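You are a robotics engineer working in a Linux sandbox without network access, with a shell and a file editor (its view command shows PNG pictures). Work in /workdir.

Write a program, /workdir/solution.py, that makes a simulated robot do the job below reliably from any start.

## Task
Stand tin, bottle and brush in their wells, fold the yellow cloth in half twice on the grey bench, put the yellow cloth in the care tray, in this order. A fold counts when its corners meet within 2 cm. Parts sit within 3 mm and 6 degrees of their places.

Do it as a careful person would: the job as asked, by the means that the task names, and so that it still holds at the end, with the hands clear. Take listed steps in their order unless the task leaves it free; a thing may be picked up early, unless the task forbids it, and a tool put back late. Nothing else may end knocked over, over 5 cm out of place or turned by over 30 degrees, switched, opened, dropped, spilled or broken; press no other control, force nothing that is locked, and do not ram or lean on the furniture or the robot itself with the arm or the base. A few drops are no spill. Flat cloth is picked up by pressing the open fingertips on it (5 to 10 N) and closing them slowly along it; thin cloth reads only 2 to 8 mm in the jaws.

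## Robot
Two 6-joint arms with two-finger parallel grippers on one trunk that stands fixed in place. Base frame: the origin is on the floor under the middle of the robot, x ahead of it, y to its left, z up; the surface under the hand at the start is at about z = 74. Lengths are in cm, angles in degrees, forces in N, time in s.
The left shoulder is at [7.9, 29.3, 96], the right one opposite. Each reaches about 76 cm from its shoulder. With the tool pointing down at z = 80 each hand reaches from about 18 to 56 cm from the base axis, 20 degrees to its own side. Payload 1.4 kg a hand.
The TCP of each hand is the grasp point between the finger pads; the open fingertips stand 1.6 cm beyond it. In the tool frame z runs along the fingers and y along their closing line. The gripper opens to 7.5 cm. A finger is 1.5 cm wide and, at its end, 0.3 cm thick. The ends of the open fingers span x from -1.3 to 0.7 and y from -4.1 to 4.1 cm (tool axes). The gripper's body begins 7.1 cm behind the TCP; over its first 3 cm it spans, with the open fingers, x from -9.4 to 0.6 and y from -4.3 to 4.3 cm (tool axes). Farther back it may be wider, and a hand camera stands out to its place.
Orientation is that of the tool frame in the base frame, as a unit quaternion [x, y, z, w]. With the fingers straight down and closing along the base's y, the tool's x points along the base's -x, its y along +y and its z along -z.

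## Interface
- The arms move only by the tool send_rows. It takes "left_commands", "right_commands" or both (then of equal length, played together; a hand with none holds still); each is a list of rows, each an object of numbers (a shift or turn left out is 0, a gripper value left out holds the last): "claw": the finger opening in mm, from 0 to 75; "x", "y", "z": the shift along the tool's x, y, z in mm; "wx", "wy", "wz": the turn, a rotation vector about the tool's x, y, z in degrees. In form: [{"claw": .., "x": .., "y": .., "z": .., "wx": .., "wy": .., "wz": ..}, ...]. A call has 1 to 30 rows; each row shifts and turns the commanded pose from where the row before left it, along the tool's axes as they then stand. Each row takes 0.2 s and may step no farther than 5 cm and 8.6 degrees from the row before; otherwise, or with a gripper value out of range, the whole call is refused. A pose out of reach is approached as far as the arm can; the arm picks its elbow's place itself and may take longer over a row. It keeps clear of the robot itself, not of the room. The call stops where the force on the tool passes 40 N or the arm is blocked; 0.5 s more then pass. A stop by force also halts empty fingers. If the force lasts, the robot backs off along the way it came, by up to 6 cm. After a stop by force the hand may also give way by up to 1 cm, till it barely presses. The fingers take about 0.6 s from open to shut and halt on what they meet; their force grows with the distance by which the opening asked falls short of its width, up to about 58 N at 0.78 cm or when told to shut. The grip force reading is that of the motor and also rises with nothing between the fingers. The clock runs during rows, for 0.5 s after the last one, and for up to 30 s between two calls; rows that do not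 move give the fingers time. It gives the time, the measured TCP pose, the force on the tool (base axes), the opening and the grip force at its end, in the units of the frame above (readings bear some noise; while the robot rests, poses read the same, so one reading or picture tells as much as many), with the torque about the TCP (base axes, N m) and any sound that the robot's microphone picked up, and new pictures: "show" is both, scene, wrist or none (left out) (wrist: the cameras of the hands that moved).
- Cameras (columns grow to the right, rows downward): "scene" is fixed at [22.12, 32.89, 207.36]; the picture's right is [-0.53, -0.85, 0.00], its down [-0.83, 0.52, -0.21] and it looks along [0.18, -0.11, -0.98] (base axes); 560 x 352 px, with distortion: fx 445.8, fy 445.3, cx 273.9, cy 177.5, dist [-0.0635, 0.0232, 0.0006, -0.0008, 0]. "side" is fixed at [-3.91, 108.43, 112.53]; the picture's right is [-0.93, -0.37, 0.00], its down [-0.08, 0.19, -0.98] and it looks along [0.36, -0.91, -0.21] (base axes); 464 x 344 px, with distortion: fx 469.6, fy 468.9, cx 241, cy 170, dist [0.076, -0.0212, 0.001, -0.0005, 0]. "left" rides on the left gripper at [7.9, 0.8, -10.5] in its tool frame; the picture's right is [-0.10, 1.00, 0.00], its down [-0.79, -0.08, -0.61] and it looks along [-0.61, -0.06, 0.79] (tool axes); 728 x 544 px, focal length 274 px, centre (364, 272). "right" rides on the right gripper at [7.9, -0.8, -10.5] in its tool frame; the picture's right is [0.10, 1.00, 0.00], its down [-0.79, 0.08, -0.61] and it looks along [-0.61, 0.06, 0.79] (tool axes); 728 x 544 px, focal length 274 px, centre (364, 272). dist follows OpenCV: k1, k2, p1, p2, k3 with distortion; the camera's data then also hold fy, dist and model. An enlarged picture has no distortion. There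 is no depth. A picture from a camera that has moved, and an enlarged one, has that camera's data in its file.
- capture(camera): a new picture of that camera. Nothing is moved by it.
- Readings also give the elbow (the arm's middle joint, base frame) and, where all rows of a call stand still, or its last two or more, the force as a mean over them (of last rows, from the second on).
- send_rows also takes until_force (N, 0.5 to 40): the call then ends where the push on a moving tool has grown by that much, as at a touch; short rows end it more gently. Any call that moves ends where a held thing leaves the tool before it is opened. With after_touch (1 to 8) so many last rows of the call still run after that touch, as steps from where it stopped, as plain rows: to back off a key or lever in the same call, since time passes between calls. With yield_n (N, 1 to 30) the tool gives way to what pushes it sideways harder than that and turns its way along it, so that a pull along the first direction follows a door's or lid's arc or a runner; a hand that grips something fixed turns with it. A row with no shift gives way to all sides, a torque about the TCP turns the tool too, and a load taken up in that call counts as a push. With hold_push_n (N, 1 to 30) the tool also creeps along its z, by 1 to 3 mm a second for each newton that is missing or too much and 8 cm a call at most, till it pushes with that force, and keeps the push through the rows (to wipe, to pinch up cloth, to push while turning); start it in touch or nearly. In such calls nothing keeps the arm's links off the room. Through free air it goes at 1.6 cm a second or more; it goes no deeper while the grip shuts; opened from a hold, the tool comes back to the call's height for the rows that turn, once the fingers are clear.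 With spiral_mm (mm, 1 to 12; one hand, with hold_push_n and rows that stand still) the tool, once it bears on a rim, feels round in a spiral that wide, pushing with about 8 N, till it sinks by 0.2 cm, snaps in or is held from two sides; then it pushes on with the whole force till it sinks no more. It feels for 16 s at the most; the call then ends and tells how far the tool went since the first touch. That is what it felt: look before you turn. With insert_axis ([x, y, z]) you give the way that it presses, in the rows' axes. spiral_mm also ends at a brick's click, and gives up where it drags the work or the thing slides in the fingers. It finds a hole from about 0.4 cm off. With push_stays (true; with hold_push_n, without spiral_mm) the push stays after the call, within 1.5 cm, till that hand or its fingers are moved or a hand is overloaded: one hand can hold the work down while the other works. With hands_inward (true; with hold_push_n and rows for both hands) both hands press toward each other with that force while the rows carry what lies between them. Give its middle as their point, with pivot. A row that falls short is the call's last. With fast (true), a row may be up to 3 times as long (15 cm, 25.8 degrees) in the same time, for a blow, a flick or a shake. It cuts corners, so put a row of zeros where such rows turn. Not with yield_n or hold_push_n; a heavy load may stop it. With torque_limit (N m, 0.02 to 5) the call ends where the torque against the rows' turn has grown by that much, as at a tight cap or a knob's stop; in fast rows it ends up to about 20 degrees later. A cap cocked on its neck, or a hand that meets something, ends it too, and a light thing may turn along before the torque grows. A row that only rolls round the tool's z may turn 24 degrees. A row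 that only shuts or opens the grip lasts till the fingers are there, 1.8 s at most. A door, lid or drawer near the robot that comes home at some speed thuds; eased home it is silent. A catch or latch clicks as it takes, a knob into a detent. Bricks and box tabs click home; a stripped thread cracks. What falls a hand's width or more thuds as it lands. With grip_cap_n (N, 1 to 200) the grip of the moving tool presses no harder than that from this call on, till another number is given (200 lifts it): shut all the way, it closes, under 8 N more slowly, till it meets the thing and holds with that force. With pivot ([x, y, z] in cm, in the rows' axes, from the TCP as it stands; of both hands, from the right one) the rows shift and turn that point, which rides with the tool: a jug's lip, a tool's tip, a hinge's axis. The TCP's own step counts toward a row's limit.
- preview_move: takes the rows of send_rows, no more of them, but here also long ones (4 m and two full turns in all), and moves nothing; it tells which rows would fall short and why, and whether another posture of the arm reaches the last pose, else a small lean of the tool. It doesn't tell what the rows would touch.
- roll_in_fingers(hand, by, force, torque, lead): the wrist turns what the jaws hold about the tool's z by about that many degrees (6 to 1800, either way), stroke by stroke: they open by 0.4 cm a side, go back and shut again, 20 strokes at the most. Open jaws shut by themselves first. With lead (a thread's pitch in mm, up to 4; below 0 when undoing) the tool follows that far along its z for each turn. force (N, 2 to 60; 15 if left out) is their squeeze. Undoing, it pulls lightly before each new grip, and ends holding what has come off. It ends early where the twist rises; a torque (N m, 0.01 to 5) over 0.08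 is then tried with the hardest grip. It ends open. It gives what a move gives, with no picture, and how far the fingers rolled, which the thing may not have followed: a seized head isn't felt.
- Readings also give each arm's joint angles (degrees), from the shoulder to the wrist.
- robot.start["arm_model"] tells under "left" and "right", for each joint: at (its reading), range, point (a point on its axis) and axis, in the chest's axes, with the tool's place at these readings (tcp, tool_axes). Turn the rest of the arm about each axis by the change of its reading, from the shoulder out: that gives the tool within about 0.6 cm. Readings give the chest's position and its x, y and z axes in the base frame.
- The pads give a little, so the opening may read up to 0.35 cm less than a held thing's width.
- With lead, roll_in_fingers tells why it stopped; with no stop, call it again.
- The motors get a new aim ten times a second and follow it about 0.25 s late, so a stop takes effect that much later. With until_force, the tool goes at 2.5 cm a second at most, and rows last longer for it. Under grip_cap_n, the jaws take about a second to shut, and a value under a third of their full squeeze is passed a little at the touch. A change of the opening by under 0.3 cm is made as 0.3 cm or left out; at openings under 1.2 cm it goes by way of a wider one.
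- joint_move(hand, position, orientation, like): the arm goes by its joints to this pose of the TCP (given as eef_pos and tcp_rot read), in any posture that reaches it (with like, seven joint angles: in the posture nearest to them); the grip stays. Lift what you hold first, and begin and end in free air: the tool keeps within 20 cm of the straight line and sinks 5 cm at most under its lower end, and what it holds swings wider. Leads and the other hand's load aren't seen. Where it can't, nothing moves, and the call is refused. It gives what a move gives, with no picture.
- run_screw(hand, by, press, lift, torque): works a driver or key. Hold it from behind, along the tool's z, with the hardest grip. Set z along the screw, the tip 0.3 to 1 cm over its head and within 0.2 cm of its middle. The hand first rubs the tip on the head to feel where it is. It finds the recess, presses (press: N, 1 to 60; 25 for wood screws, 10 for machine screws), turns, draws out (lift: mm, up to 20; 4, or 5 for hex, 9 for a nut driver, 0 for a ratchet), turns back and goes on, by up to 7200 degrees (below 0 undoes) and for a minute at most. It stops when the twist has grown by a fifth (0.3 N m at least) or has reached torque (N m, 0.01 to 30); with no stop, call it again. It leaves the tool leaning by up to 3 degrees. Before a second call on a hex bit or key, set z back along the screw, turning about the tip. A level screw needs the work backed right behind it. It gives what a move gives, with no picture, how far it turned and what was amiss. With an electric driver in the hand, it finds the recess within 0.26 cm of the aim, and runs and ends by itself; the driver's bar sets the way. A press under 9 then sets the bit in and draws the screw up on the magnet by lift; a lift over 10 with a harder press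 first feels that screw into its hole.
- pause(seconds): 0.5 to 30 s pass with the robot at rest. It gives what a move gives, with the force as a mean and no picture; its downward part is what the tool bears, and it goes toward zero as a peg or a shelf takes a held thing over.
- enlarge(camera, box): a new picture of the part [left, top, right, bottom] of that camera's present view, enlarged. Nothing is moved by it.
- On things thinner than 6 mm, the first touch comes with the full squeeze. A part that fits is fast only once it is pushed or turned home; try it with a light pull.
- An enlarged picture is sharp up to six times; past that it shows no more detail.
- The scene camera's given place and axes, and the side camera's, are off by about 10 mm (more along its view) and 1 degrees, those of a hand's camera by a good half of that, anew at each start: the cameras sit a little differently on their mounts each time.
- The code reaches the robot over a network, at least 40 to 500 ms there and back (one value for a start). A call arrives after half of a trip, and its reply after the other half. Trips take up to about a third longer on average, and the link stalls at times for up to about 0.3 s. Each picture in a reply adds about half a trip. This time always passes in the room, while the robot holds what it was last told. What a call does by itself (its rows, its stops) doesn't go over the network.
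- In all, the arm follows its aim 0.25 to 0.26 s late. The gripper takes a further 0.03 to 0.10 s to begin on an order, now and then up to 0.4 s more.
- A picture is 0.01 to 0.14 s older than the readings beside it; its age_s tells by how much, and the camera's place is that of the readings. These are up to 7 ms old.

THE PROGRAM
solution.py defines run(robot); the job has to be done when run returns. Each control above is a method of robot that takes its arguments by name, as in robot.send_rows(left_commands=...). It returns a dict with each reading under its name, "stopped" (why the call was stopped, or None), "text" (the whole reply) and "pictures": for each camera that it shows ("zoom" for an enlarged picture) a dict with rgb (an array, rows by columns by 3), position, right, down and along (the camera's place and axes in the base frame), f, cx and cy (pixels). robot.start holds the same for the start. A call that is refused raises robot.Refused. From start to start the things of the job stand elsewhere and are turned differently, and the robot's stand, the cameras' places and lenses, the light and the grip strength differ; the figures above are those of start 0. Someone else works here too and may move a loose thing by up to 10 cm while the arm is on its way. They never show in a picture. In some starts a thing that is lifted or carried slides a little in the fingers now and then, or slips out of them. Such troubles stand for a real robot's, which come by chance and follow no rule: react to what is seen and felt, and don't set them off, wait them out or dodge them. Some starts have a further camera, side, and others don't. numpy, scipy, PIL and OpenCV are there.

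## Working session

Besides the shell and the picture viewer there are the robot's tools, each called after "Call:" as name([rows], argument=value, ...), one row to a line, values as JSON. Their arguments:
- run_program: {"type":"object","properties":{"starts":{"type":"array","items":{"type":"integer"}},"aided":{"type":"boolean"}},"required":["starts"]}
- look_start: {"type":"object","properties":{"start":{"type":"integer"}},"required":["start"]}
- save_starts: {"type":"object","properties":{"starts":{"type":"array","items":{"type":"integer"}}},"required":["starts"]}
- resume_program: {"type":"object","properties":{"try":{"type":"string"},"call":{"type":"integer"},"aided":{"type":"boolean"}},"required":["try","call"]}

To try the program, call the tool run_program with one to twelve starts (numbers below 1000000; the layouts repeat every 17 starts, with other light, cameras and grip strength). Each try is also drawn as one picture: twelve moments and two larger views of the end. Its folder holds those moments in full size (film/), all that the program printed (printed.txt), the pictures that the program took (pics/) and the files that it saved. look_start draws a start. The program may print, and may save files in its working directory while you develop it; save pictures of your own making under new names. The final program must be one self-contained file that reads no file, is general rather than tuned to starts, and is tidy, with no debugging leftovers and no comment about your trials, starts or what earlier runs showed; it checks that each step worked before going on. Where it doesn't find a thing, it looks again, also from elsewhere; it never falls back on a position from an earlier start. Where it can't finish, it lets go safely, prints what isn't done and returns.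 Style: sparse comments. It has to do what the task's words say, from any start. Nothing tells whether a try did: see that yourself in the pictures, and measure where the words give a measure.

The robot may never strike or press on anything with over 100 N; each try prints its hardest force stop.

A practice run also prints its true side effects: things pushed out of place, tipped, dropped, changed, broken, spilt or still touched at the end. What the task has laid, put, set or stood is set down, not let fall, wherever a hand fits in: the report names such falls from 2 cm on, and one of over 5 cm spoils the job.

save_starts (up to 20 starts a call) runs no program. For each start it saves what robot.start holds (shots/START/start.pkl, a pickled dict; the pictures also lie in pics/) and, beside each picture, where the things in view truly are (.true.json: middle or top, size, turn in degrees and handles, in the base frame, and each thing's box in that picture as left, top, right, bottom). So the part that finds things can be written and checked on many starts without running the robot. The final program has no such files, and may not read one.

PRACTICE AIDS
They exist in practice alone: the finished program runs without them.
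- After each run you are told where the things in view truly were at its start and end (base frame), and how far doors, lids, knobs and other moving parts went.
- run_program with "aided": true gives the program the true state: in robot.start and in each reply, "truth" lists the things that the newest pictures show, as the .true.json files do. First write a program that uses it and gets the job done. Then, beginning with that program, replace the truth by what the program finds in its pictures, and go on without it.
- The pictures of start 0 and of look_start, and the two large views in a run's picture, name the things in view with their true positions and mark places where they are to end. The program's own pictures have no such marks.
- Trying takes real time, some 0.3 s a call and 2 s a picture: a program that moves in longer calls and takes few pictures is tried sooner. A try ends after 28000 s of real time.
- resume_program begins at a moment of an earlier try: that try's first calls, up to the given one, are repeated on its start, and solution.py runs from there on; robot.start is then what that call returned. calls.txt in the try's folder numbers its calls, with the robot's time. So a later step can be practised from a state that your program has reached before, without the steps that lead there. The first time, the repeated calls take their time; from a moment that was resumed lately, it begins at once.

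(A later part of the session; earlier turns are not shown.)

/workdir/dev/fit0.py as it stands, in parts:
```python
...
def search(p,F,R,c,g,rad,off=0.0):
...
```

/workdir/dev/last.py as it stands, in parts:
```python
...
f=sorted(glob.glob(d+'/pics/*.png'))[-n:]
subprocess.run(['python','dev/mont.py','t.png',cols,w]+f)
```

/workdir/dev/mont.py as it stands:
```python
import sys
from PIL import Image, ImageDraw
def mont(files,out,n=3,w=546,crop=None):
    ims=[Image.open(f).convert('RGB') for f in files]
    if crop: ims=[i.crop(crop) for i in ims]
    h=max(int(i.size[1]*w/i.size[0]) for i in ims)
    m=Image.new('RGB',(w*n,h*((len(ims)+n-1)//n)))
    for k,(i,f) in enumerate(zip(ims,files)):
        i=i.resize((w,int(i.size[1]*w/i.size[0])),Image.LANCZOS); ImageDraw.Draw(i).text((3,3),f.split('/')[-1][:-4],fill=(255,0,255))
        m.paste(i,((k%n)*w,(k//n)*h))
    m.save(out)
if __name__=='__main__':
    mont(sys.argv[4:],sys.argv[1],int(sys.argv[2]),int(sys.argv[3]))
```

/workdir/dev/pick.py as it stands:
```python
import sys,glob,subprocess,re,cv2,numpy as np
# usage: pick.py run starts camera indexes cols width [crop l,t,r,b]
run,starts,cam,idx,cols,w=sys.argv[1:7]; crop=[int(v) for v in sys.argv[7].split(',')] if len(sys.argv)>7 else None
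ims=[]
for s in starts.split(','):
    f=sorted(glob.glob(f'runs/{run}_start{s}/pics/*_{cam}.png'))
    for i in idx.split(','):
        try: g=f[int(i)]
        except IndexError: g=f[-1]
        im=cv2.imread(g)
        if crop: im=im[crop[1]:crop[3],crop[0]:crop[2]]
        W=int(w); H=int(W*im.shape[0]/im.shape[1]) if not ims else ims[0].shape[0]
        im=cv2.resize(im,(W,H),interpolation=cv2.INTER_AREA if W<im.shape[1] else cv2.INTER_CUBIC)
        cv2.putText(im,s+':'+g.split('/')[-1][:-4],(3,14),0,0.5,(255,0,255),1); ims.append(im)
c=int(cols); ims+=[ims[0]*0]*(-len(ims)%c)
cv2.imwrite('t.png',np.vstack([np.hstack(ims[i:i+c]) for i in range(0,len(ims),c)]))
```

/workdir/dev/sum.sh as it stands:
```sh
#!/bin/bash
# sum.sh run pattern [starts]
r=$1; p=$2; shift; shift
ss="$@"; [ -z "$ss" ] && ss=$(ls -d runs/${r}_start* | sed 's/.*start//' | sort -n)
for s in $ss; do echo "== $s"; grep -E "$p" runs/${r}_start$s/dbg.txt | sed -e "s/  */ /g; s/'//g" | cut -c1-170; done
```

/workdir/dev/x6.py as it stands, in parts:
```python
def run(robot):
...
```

```bash
cd /workdir; python dev/pick.py 013 1,2,8,9,11 zoom 2,3,4,6,7,9 6 310; dev/sum.sh 013 "^hanging|^down|^fold1" 1 8 9 11
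```

```text
== 1
hanging [55.49 28.6 77.8 54.91 0.21 76.5 57.31 -1.4 74.9 59.39 28.59 76.5 ]
down [48.69 28.62 74.1 49.31 -1.48 74.1 52.31 -1.29 74.1 50.69 28.92 74.1 ]
fold1 [48.79 28.62 74.1 49.31 -1.48 74.1 52.41 -1.39 74.1 50.79 28.82 74.1 ]
hanging [46.97 20.73 75.1 47.17 20.33 75.8 50.57 20.82 76.2 45.98 23.03 76. ]
down [47.85 13.63 74.1 48.05 12.22 74.1 51.54 11.42 74.1 48.35 13.22 74.7 ]
== 8
hanging [53.02 28.49 79.1 59.1 0.83 76.4 59.42 -1.87 77.9 58.04 26.22 77.2 ]
down [47.72 29.26 74.1 52.41 -0.71 74.2 51.52 -2.62 74.1 52.53 27.39 74.1 ]
fold1 [48.52 29.56 74.1 52.71 -0.41 74.2 52.32 -2.41 74.1 52.43 27.69 74.1 ]
hanging [49.96 22.17 74.1 51.27 21.48 77.6 52.47 20.29 77.5 52.56 22.69 77.3 ]
down [50.09 17.57 74.1 50.62 13.58 74.1 52.62 12.79 74.1 52.11 14.78 74.1 ]
== 9
hanging [50.33 28.16 76.5 49.95 -1.95 76.7 50.33 -1.24 76.5 51.06 26.88 76.9 ]
down [43.93 28.13 74.1 43.75 -2.18 74.1 44.36 -2.47 74.3 44.04 27.73 74.3 ]
fold1 [43.83 28.13 74.1 43.75 -2.18 74.1 44.46 -2.46 74.3 44.04 27.73 74.3 ]
hanging [46.84 17.99 79.7 45.05 17.35 76.5 44.56 16.74 77.5 46.21 19.28 79.7 ]
down [47.4 10.2 74.1 43.47 11.52 74.1 44.68 11.24 74.1 46.49 10.48 74.5 ]
== 11
hanging [54.97 28.64 78.8 54.83 0.83 77.4 54.6 -0.66 77.5 56. 25.41 77.1 ]
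down [47.38 29.21 74.1 49.79 -1.05 74.1 50.47 -1.97 74.3 49.45 27.97 74.1 ]
fold1 [48.08 29.3 74.1 49.79 -1.05 74.1 50.47 -1.97 74.3 49.96 28.05 74.1 ]
hanging [49.79 20.86 76.3 44.66 19.57 74.3 50.04 18.55 75.6 51.5 21.22 78.2 ]
down [49.7 12.66 74.1 44.33 13.88 74.1 49.97 11.15 74.1 51.27 11.32 74.1 ]
```

View /workdir/t.png

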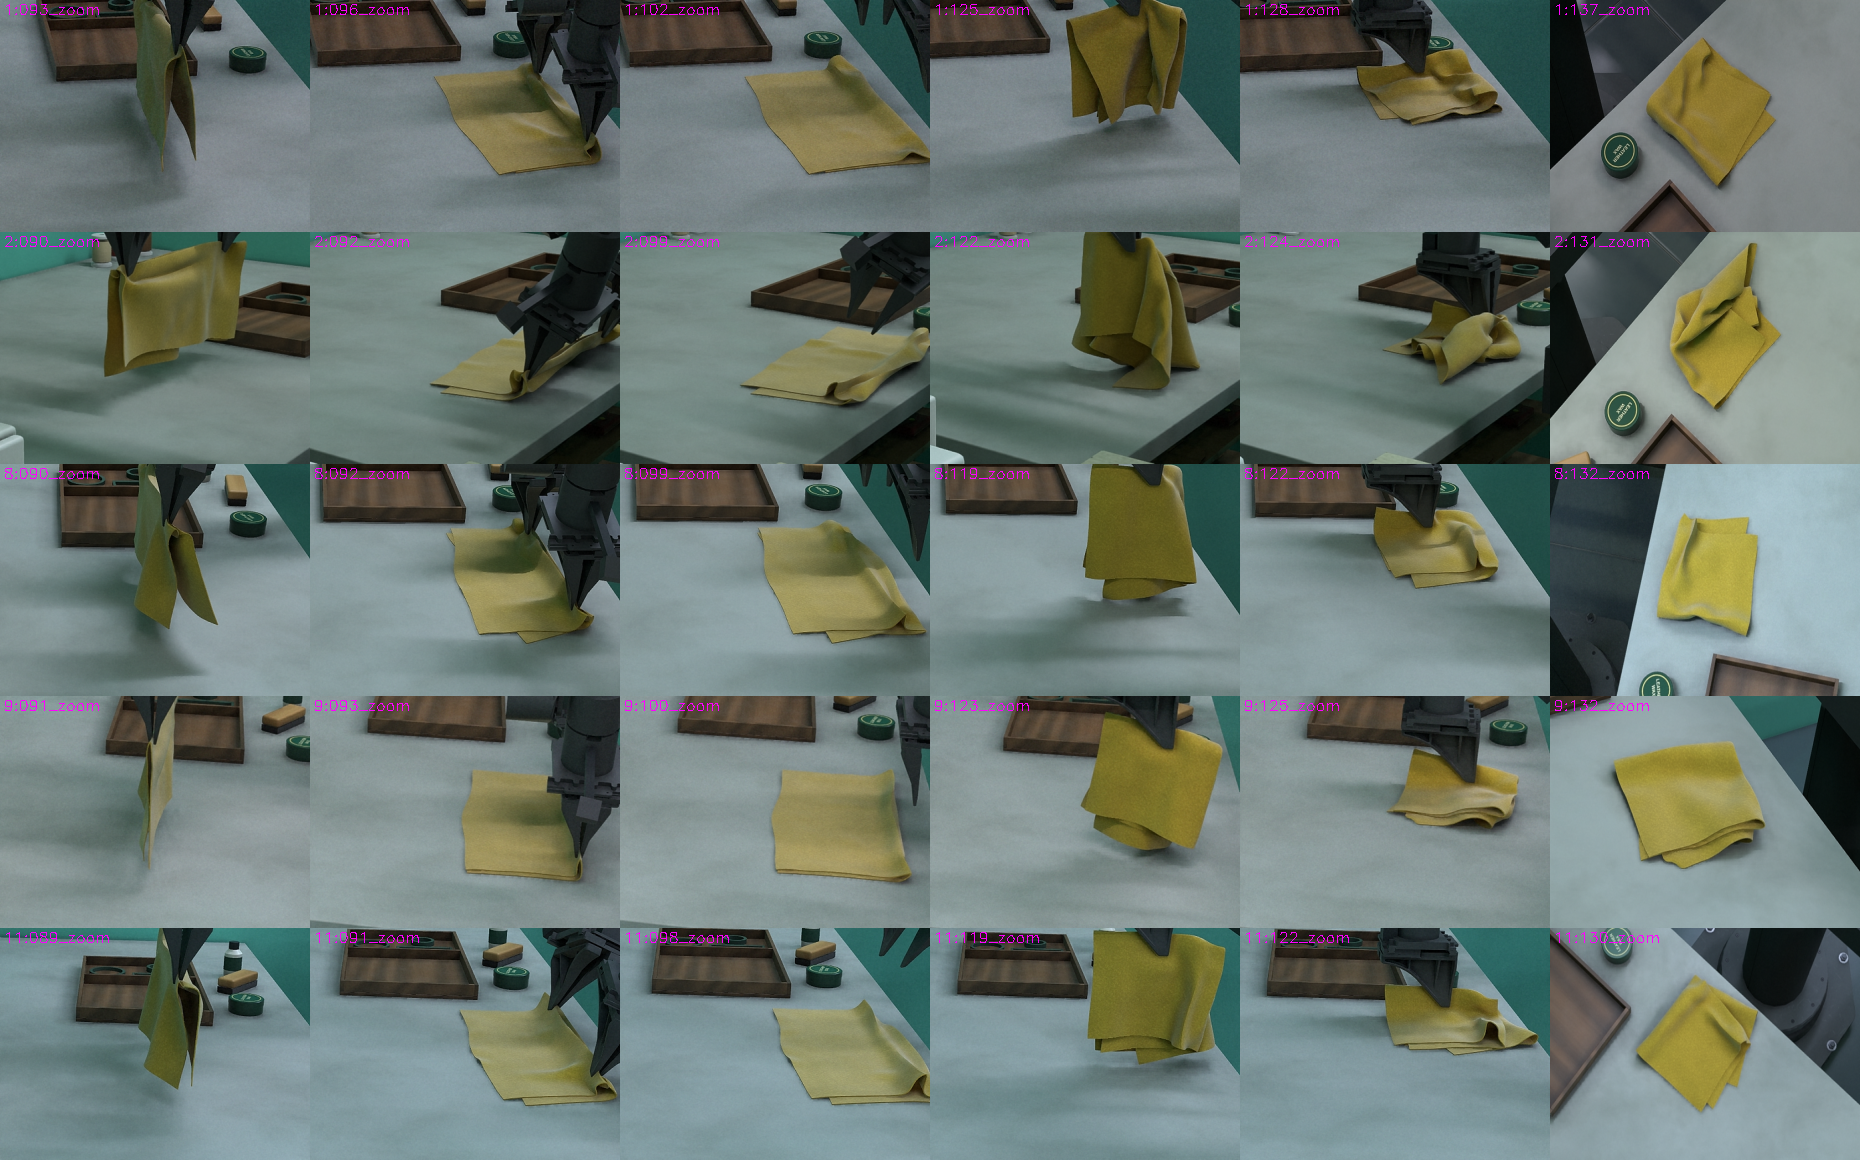

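```bash
cd /workdir; python - <<'E'
import re,subprocess
fs=[]
for s in (1,4,8,9,10,11):
    L=open(f'runs/013_start{s}/dbg.txt').read().split('\n')
    for tag,cams in (('GATHER1',('left','right')),('GATHER2',('left',))):
        i=[k for k,l in enumerate(L) if l.startswith(tag)]
        if not i: fs.append(fs[-1]); continue
        n=int(re.search(r'#(\d+)',L[i[0]-1]).group(1))
        import glob
        for c in cams:
            g=sorted(glob.glob(f'runs/013_start{s}/pics/*_{c}.png'))
            fs.append((s,tag,c,n,[x.split('/')[-1][:3] for x in g]))
print(fs[0],fs[2])
E
grep -n "" runs/013_start1/calls.txt | sed -n '76,90p'; grep -B3 GATHER1 runs/013_start1/dbg.txt | cut -c1-150
```

```text
(1, 'GATHER1', 'left', 74, ['000', '030', '034', '037', '041', '044', '048', '051', '055', '073', '081', '088', '091', '099', '100', '112', '121', '124', '131', '132']) (1, 'GATHER2', 'left', 100, ['000', '030', '034', '037', '041', '044', '048', '051', '055', '073', '081', '088', '091', '099', '100', '112', '121', '124', '131', '132'])
76:76 98.0 s send_rows
77:77 98.3 s enlarge
78:78 103.3 s send_rows
79:79 103.5 s enlarge
80:80 104.8 s send_rows
81:81 106.1 s send_rows
82:82 107.7 s send_rows
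83:83 111.4 s send_rows
84:84 111.7 s enlarge
85:85 113.5 s joint_move
86:86 114.6 s send_rows
87:87 116.4 s joint_move
88:88 117.4 s send_rows
89:89 117.6 s enlarge
90:90 119.6 s joint_move
tips down left z 74.23 rise 0.03 off 0.12 [-1.3  0.6  5.3]
tips down right z 74.42 rise 0.11 off 0.12 [-3.9 -1.9  6.1]
  #74 send_rows t=90.9 real=20.6 {'left_commands': 17, 'right_commands': 17, 'hold_push_n': 6, 'show': 'wrist'} l p=[48.88, 22.72, 75.75] F=[-1.9, 0.1
GATHER1 6.0 [ 3.6   4.5   0.84 -2.97] hands [0.42 0.74] w 0.22 0.18
```

```bash
cd /workdir; python - <<'E'
import glob,subprocess,json
fs=[]
for s in (1,4,8,9,11):
    l=sorted(glob.glob(f'runs/013_start{s}/pics/*_left.png')); r=sorted(glob.glob(f'runs/013_start{s}/pics/*_right.png'))
    both=[x for x in l if x.replace('_left','_right') in r]
    fs+=[both[2],both[2].replace('_left','_right'),both[3]]
    later=[x for x in l if x>both[-1] ] or l[-1:]
    after=[x for x in l if x>both[5]] if len(both)>5 else l[-1:]
    fs.append(after[1] if len(after)>1 else after[0])
subprocess.run(['python','dev/mont.py','t.png','4','440']+fs)
E
```

```text
(no output)
```

View /workdir/t.png

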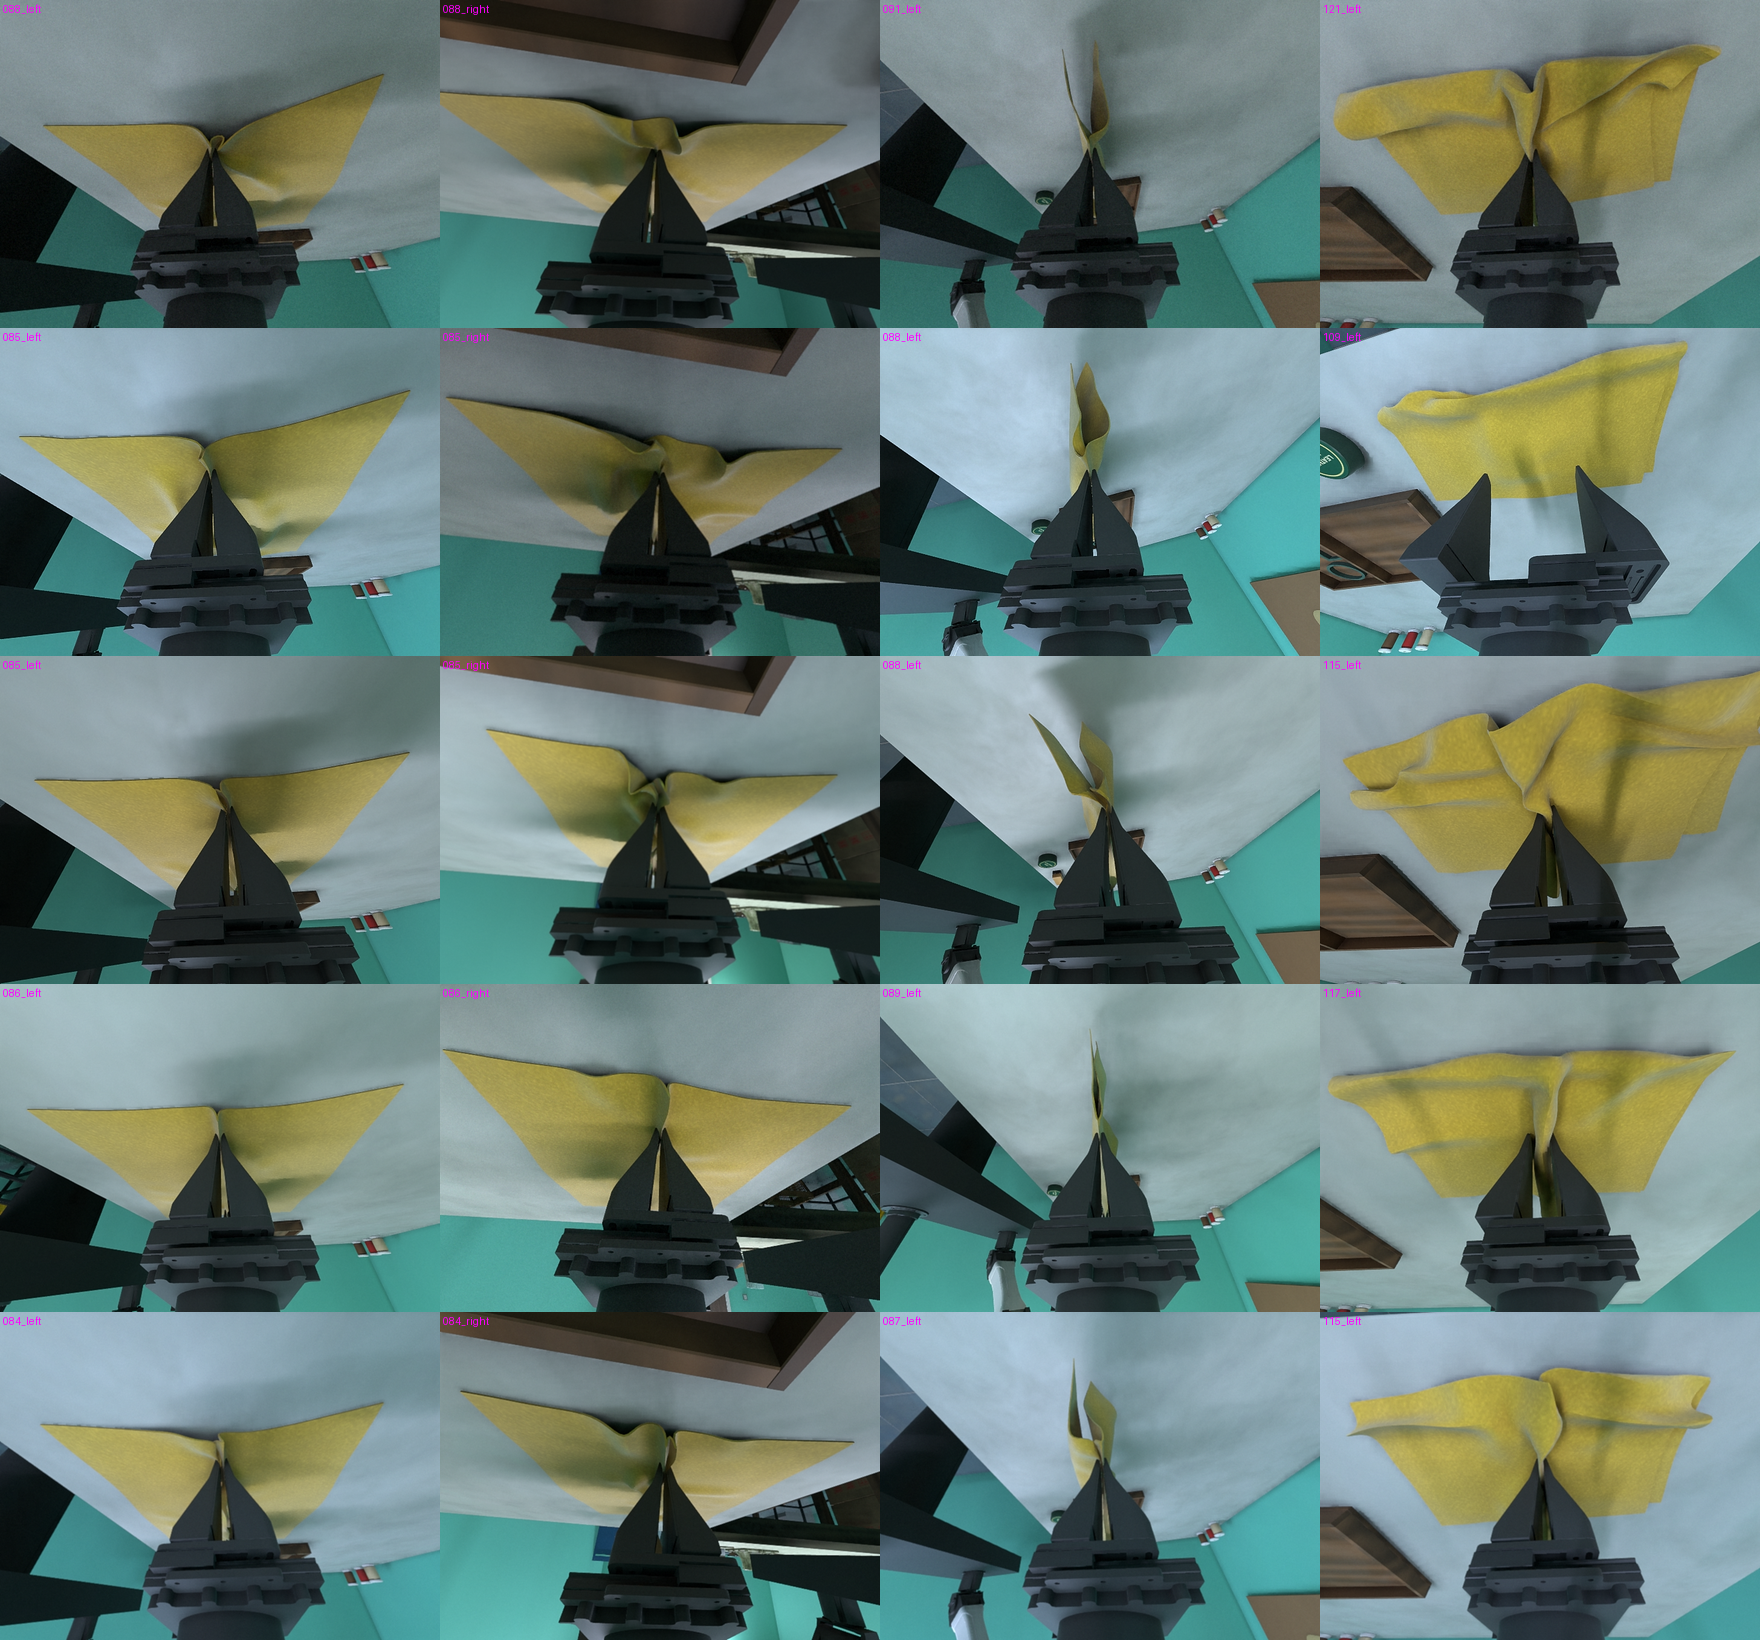

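```bash
cd /workdir && ls -la . src dev runs && cat dev/build.sh && cat src/a_geometry.py src/b_pictures.py
```

```text
.:
total 17568
drwxr-xr-x  8 agent agent    4096 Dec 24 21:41 .
drwxr-xr-x 22 root  root     4096 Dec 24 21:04 ..
drwxr-xr-x  2 agent agent    4096 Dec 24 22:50 dev
-rw-r--r--  1 agent agent     631 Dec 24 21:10 insp.py
-rw-r--r--  1 agent agent 2566888 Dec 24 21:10 m_left0.png
-rw-r--r--  1 agent agent 2193114 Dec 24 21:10 m_left1.png
-rw-r--r--  1 agent agent 2414773 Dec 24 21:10 m_right0.png
-rw-r--r--  1 agent agent 2143692 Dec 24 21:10 m_right1.png
-rw-r--r--  1 agent agent 2416987 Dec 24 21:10 m_scene0.png
-rw-r--r--  1 agent agent 2142696 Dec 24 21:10 m_scene1.png
drwxr-xr-x  2 agent agent    4096 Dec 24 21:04 pics
drwxr-xr-x 58 agent agent    4096 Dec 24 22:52 runs
drwxr-xr-x 19 agent agent    4096 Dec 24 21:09 shots
-rw-r--r--  1 agent agent   55114 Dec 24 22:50 solution.py
drwxr-xr-x  2 agent agent    4096 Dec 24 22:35 src
drwxr-xr-x  3 agent agent    4096 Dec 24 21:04 start0
-rw-r--r--  1 agent agent 3597261 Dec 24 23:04 t.png
-rw-r--r--  1 agent agent  399779 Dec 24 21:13 t2.png

dev:
total 465420
drwxr-xr-x 2 agent agent      4096 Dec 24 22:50 .
drwxr-xr-x 8 agent agent      4096 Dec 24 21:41 ..
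-rw-r--r-- 1 agent agent  57030974 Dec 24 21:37 IM.pkl
-rw-r--r-- 1 agent agent      2119 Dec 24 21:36 X.pkl
-rwxr-xr-x 1 agent agent       133 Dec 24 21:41 build.sh
-rw-r--r-- 1 agent agent 201803824 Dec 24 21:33 cal.pkl
-rw-r--r-- 1 agent agent 201962505 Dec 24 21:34 cal2.pkl
-rw-r--r-- 1 agent agent      7521 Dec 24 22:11 cl0.py
-rw-r--r-- 1 agent agent      9749 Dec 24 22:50 cl1.py
-rw-r--r-- 1 agent agent      7398 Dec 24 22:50 cl2.py
-rw-r--r-- 1 agent agent      2711 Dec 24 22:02 dbg.py
-rw-r--r-- 1 agent agent      4929 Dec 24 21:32 fit0.py
-rw-r--r-- 1 agent agent       191 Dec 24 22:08 last.py
-rw-r--r-- 1 agent agent      4525 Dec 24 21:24 lib0.py
-rw-r--r-- 1 agent agent       615 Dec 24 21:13 mont.py
-rw-r--r-- 1 agent agent  15606418 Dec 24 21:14 obs0.pkl
-rw-r--r-- 1 agent agent       906 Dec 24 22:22 pick.py
-rw-r--r-- 1 agent agent      1555 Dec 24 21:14 pnp0.py
-rwxr-xr-x 1 agent agent       270 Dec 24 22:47 sum.sh
-rw-r--r-- 1 agent agent       318 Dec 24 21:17 t1.py
-rw-r--r-- 1 agent agent      1261 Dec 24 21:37 t10.py
-rw-r--r-- 1 agent agent      2642 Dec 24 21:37 t11.py
-rw-r--r-- 1 agent agent      1255 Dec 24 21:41 t12.py
-rw-r--r-- 1 agent agent       669 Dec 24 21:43 t13.py
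-rw-r--r-- 1 agent agent       962 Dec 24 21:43 t14.py
-rw-r--r-- 1 agent agent       593 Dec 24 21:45 t15.py
-rw-r--r-- 1 agent agent       768 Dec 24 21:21 t2.py
-rw-r--r-- 1 agent agent       847 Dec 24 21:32 t3.py
-rw-r--r-- 1 agent agent      1068 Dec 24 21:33 t4.py
-rw-r--r-- 1 agent agent      1688 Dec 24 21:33 t5.py
-rw-r--r-- 1 agent agent      1795 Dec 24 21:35 t6.py
-rw-r--r-- 1 agent agent       735 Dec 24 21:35 t7.py
-rw-r--r-- 1 agent agent       405 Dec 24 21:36 t8.py
-rw-r--r-- 1 agent agent      2118 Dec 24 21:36 t9.py
-rw-r--r-- 1 agent agent      1166 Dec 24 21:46 x1.py
-rw-r--r-- 1 agent agent      1914 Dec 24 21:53 x2.py
-rw-r--r-- 1 agent agent      4011 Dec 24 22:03 x3.py
-rw-r--r-- 1 agent agent       581 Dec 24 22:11 x4.py
-rw-r--r-- 1 agent agent       730 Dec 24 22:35 x5.py
-rw-r--r-- 1 agent agent       532 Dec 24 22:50 x6.py

runs:
total 232
drwxr-xr-x 58 agent agent 4096 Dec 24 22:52 .
drwxr-xr-x  8 agent agent 4096 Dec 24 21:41 ..
drwxr-xr-x  4 agent agent 4096 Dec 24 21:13 002_start0
drwxr-xr-x  4 agent agent 4096 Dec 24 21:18 003_start0
drwxr-xr-x  4 agent agent 4096 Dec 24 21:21 004_start0
drwxr-xr-x  4 agent agent 4096 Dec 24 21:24 005_start0
drwxr-xr-x  4 agent agent 4096 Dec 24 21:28 006_start0
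drwxr-xr-x  4 agent agent 4096 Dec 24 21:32 007_start0
drwxr-xr-x  4 agent agent 4096 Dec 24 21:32 007_start11
drwxr-xr-x  4 agent agent 4096 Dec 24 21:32 007_start13
drwxr-xr-x  4 agent agent 4096 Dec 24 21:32 007_start2
drwxr-xr-x  4 agent agent 4096 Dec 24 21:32 007_start6
drwxr-xr-x  4 agent agent 4096 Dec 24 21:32 007_start9
drwxr-xr-x  4 agent agent 4096 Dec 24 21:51 008_start0
drwxr-xr-x  4 agent agent 4096 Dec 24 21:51 008_start4
drwxr-xr-x  4 agent agent 4096 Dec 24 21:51 008_start9
drwxr-xr-x  4 agent agent 4096 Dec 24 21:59 009_start0
drwxr-xr-x  4 agent agent 4096 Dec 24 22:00 009_start9
drwxr-xr-x  4 agent agent 4096 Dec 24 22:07 010_start0
drwxr-xr-x  4 agent agent 4096 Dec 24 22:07 010_start12
drwxr-xr-x  4 agent agent 4096 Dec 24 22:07 010_start2
drwxr-xr-x  4 agent agent 4096 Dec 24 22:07 010_start4
drwxr-xr-x  4 agent agent 4096 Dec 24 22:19 011_start0
drwxr-xr-x  4 agent agent 4096 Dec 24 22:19 011_start1
drwxr-xr-x  4 agent agent 4096 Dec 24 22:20 011_start10
drwxr-xr-x  4 agent agent 4096 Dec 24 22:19 011_start11
drwxr-xr-x  4 agent agent 4096 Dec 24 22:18 011_start2
drwxr-xr-x  4 agent agent 4096 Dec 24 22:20 011_start3
drwxr-xr-x  4 agent agent 4096 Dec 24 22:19 011_start4
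drwxr-xr-x  4 agent agent 4096 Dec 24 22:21 011_start5
drwxr-xr-x  4 agent agent 4096 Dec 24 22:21 011_start6
drwxr-xr-x  4 agent agent 4096 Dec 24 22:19 011_start7
drwxr-xr-x  4 agent agent 4096 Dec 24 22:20 011_start8
drwxr-xr-x  4 agent agent 4096 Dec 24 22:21 011_start9
drwxr-xr-x  4 agent agent 4096 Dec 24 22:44 012_start0
drwxr-xr-x  4 agent agent 4096 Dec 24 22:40 012_start1
drwxr-xr-x  4 agent agent 4096 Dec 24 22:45 012_start10
drwxr-xr-x  4 agent agent 4096 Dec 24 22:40 012_start11
drwxr-xr-x  4 agent agent 4096 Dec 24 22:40 012_start2
drwxr-xr-x  4 agent agent 4096 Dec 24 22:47 012_start3
drwxr-xr-x  4 agent agent 4096 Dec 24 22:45 012_start4
drwxr-xr-x  4 agent agent 4096 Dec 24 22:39 012_start5
drwxr-xr-x  4 agent agent 4096 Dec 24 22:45 012_start6
drwxr-xr-x  4 agent agent 4096 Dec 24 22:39 012_start7
drwxr-xr-x  4 agent agent 4096 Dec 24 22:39 012_start8
drwxr-xr-x  4 agent agent 4096 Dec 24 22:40 012_start9
drwxr-xr-x  4 agent agent 4096 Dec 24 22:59 013_start0
drwxr-xr-x  4 agent agent 4096 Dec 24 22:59 013_start1
drwxr-xr-x  4 agent agent 4096 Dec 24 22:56 013_start10
drwxr-xr-x  4 agent agent 4096 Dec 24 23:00 013_start11
drwxr-xr-x  4 agent agent 4096 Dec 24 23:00 013_start2
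drwxr-xr-x  4 agent agent 4096 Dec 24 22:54 013_start3
drwxr-xr-x  4 agent agent 4096 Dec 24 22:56 013_start4
drwxr-xr-x  4 agent agent 4096 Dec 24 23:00 013_start5
drwxr-xr-x  4 agent agent 4096 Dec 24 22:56 013_start6
drwxr-xr-x  4 agent agent 4096 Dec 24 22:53 013_start7
drwxr-xr-x  4 agent agent 4096 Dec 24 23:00 013_start8
drwxr-xr-x  4 agent agent 4096 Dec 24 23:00 013_start9

src:
total 48
drwxr-xr-x 2 agent agent 4096 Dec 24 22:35 .
drwxr-xr-x 8 agent agent 4096 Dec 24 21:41 ..
-rw-r--r-- 1 agent agent 2597 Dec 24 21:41 a_geometry.py
-rw-r--r-- 1 agent agent 7570 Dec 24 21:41 b_pictures.py
-rw-r--r-- 1 agent agent 3313 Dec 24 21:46 c_tray.py
-rw-r--r-- 1 agent agent 9692 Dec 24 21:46 d_arm.py
-rw-r--r-- 1 agent agent 7794 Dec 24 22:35 e_rig.py
-rw-r--r-- 1 agent agent 3758 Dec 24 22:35 f_cloth.py
#!/bin/bash
# usage: build.sh [extra dev file]
cd /workdir; cat src/*.py > solution.py
for f in "$@"; do cat $f >> solution.py; done
"""Stands tin, bottle and brush in their wells, folds the cloth twice and lays it in the tray.

Lengths are in cm and angles in degrees. Poses are 4x4 matrices in a frame in which the bench is
level at BENCH. The cameras and the arms are calibrated against the tray while the program runs.
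"""
import cv2
import numpy as np
from scipy.ndimage import map_coordinates
from scipy.optimize import least_squares
from scipy.spatial.transform import Rotation

BENCH = 74.0
UP = np.array([0.0, 0.0, 1.0])


class Unfinished(Exception):
    """A step could not be done."""


# ---------------------------------------------------------------- geometry

def turn(vector):
    return cv2.Rodrigues(np.radians(np.asarray(vector, float)))[0]


def turn_vector(matrix):
    return Rotation.from_matrix(matrix).as_rotvec(degrees=True)


def frame(rotation=np.eye(3), place=(0, 0, 0)):
    pose = np.eye(4)
    pose[:3, :3], pose[:3, 3] = rotation, place
    return pose


def inverse(pose):
    return frame(pose[:3, :3].T, -pose[:3, :3].T @ pose[:3, 3])


def apply(pose, points):
    return np.asarray(points, float) @ pose[:3, :3].T + pose[:3, 3]


def about(pivot, change):
    """A turn by change[:3] about the pivot, then a shift by change[3:]."""
    rotation = turn(change[:3])
    return frame(rotation, pivot - rotation @ pivot + change[3:])


def change_of(pivot, pose):
    return np.r_[turn_vector(pose[:3, :3]), apply(pose, pivot) - pivot]


def shifted(pose, shift):
    return frame(place=shift) @ pose


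def between(first, second, share):
    rotation = first[:3, :3] @ turn(share * turn_vector(first[:3, :3].T @ second[:3, :3]))
    return frame(rotation, first[:3, 3] + share * (second[:3, 3] - first[:3, 3]))


def flat(x, y, yaw=0.0, z=BENCH):
    return frame(turn([0, 0, yaw]), [x, y, z])


def pointing(place, yaw, lean=0.0):
    """A tool pose with the fingers down, leaning forward about their closing line."""
    return frame(turn([0, 0, yaw]) @ turn([0, -lean, 0]) @ np.diag([-1.0, 1.0, -1.0]), place)


def bearing(vector):
    return float(np.degrees(np.arctan2(vector[1], vector[0])))


def heading(angle):
    return np.array([np.cos(np.radians(angle)), np.sin(np.radians(angle))])


def wrap(angle, period=360.0):
    return (angle + period / 2) % period - period / 2


def norm(vector):
    return float(np.linalg.norm(vector))


def unit(vectors):
    vectors = np.asarray(vectors, float)
    return vectors / np.maximum(np.linalg.norm(vectors, axis=-1, keepdims=True), 1e-9)


def nearest_rotation(matrix):
    left, _, right = np.linalg.svd(matrix)
    return left @ right


# ---------------------------------------------------------------- pictures

class View:
    """An undistorted picture, its colours scaled so that the bench is white, and its camera's pose."""

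    def __init__(self, picture, pose):
        rgb = cv2.GaussianBlur(np.asarray(picture["rgb"], np.float32), (0, 0), 0.8)
        self.rgb = rgb / self.white(rgb)
        self.focal, self.centre = picture["f"], np.array([picture["cx"], picture["cy"]])
        self.size = np.array(rgb.shape[1::-1])
        self.pose = pose
        self.hidden = np.zeros(rgb.shape[:2], np.uint8)

    @staticmethod
    def white(rgb):
        pixels = rgb[::4, ::4].reshape(-1, 3)
        pale = pixels[pixels.min(1) > 0.68 * pixels.max(1)]
        if len(pale) < 50:
            return np.float32(np.percentile(pixels, 90))
        level = pale.mean(1)
        return np.median(pale[level >= 0.7 * np.percentile(level, 97)], 0)

    def pixels(self, points, pose=None):
        """Where points lie in the picture; with a pose they are given in that frame."""
        to_camera = inverse(self.pose) if pose is None else inverse(self.pose) @ pose
        local = apply(to_camera, points)
        return local[..., :2] / np.maximum(local[..., 2:], 0.5) * self.focal + self.centre

    def on_level(self, pixels, z):
        pixels = np.asarray(pixels, float)
        rays = np.concatenate([(pixels - self.centre) / self.focal, np.ones(pixels.shape[:-1] + (1,))], -1)
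        rays = rays @ self.pose[:3, :3].T
        return self.pose[:3, 3] + rays * (z - self.pose[2, 3]) / rays[..., 2:]

    def shows(self, pixels):
        inside = ((pixels > 1) & (pixels < self.size - 2)).all(-1)
        index = np.clip(np.rint(pixels), 0, self.size - 1).astype(int)
        return inside & (self.hidden[index[..., 1], index[..., 0]] == 0)

    def colours(self, pixels):
        where = [pixels[..., 1], pixels[..., 0]]
        return np.stack([map_coordinates(self.rgb[..., k], where, order=1, mode="nearest") for k in range(3)], -1)

    def hide(self, points, pose):
        corners = np.clip(self.pixels(points, pose), -4000, 4000).astype(np.int32)
        cv2.fillConvexPoly(self.hidden, cv2.convexHull(corners), 1)


class Plan:
    """A view redrawn as seen from above; rows run along x and columns along y."""

    def __init__(self, view, low, high, z=BENCH, cell=0.2):
        self.low, self.cell = np.array(low, float), cell
        x, y = np.meshgrid(np.arange(low[0], high[0], cell), np.arange(low[1], high[1], cell), indexing="ij")
        self.places = np.stack([x, y], -1)
        pixels = view.pixels(np.stack([x, y, np.full_like(x, z)], -1))
        self.rgb, self.seen = view.colours(pixels), view.shows(pixels)

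    def place(self, row, column):
        return self.low + self.cell * np.stack([row, column], -1)


def is_brown(rgb):
    red, green, blue = np.moveaxis(rgb, -1, 0)
    return (red > 1.17 * green) & (blue > 0.62 * green) & (green < 0.75)


def is_green(rgb):
    red, green, _ = np.moveaxis(rgb, -1, 0)
    return (green > 1.2 * red) & (green < 0.8)


def is_yellow(rgb):
    red, green, blue = np.moveaxis(rgb, -1, 0)
    return (blue < 0.62 * green) & (red > 0.95 * green) & (red < 1.42 * green) & (green > 0.25)


def edges(points, along, outward, contrast):
    """Rows of edge points: place, direction, outward side, and how the colour rises outward."""
    parts = np.broadcast_arrays(*(np.asarray(a, float) for a in (points, along, outward, contrast)))
    return np.concatenate(parts, -1)


def find_edges(view, pose, model, reach):
    """Looks across each model edge for the nearest strong step in colour."""
    points, along, outward, contrast = np.split(model, 4, axis=1)
    pixels = view.pixels(points, pose)
    normal = unit(view.pixels(points + 0.01 * along, pose) - pixels)[:, ::-1] * [1, -1]
    normal *= np.sign(((view.pixels(points + 0.01 * outward, pose) - pixels) * normal).sum(1))[:, None]
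    steps = np.arange(-reach - 0.5, reach + 0.6, 0.5)
    line = pixels[:, None] + normal[:, None] * steps[None, :, None]
    slope = np.gradient(view.colours(line), axis=1) * 2
    signed = np.einsum("nsc,nc->ns", slope, contrast)
    strength = np.where(contrast.any(1)[:, None], signed, np.linalg.norm(slope, axis=2) / 2)
    peak = (strength[:, 1:-1] >= strength[:, :-2]) & (strength[:, 1:-1] >= strength[:, 2:])
    merit = np.where(peak & view.shows(line)[:, 1:-1], strength[:, 1:-1], 0) / (1 + (steps[1:-1] / reach) ** 2)
    rows, best = np.arange(len(points)), merit.argmax(1) + 1
    before, top, after = (strength[rows, best + k] for k in (-1, 0, 1))
    offset = steps[best] + np.clip(0.25 * (before - after) / np.minimum(before - 2 * top + after, -1e-9), -0.5, 0.5)
    seen = view.shows(pixels)
    return pixels + normal * offset[:, None], normal, seen & (merit.max(1) > 0) & (top > 0.015), seen


class Fit:
    """A model's pose, refined until its edges lie on those of the picture."""

    def __init__(self, view, guess, model_from, doubt, reaches, pivot=np.zeros(3)):
        """model_from(eye) gives the edges seen from that place in the model's frame. doubt is the
        guess's uncertainty, as a turn about the pivot and a shift, both in the model's frame."""
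        change, prior = np.zeros(6), np.diag(1 / np.asarray(doubt, float) ** 2)
        for reach in reaches:
            pose = guess @ about(pivot, change)
            model = model_from(apply(inverse(pose), view.pose[:3, 3]))
            found, normal, usable, seen = find_edges(view, pose, model, reach)
            points, found, normal = model[usable, :3], found[usable], normal[usable]

            def misses(values):
                return ((view.pixels(points, guess @ about(pivot, values)) - found) * normal).sum(1)

            for scale in (reach / 2, reach / 3, reach / 4, reach / 5):
                miss = misses(change)
                slopes = np.array([(misses(change + 1e-3 * axis) - miss) / 1e-3 for axis in np.eye(6)]).T
                weight = 1 / (1 + (miss / scale) ** 2) ** 2 / max(scale, 1.0) ** 2
                self.information = slopes.T @ (slopes * weight[:, None])
                change = change - np.linalg.solve(self.information + prior, slopes.T @ (miss * weight) + prior @ change)
        self.pose, self.change = guess @ about(pivot, change), change
        self.hits = int((np.abs(misses(change)) < 0.35 * reaches[-1]).sum())
        self.share = self.hits / max(int(seen.sum()), 1)


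def circle(radius, count, middle=(0, 0)):
    normals = heading(np.arange(count) * 360 / count).T
    return normals * radius + middle, normals


def rectangle(half, spacing, middle=(0, 0)):
    points, normals = [], []
    for axis in (0, 1):
        run = np.linspace(-1, 1, int(2 * half[1 - axis] / spacing) + 2)[1:-1] * half[1 - axis]
        for sign in (-1, 1):
            normal = sign * np.eye(2)[axis]
            points.append(normal * half[axis] + run[:, None] * np.eye(2)[1 - axis] + middle)
            normals.append(np.tile(normal, (len(run), 1)))
    return np.concatenate(points), np.concatenate(normals)


def level_edges(shape, z, contrast):
    points, normals = shape
    zero = np.zeros(len(points))
    return edges(np.c_[points, zero + z], np.c_[-normals[:, 1], normals[:, 0], zero], np.c_[normals, zero], contrast)


def faces(shape, eye):
    return ((eye[:2] - shape[0]) * shape[1]).sum(1) > 0


def wall_outline(shape, foot, top, eye, contrast):
    """An upright wall's outline: its foot where it faces the eye, else its top."""
    return level_edges(shape, np.where(faces(shape, eye), foot, top), contrast)
```

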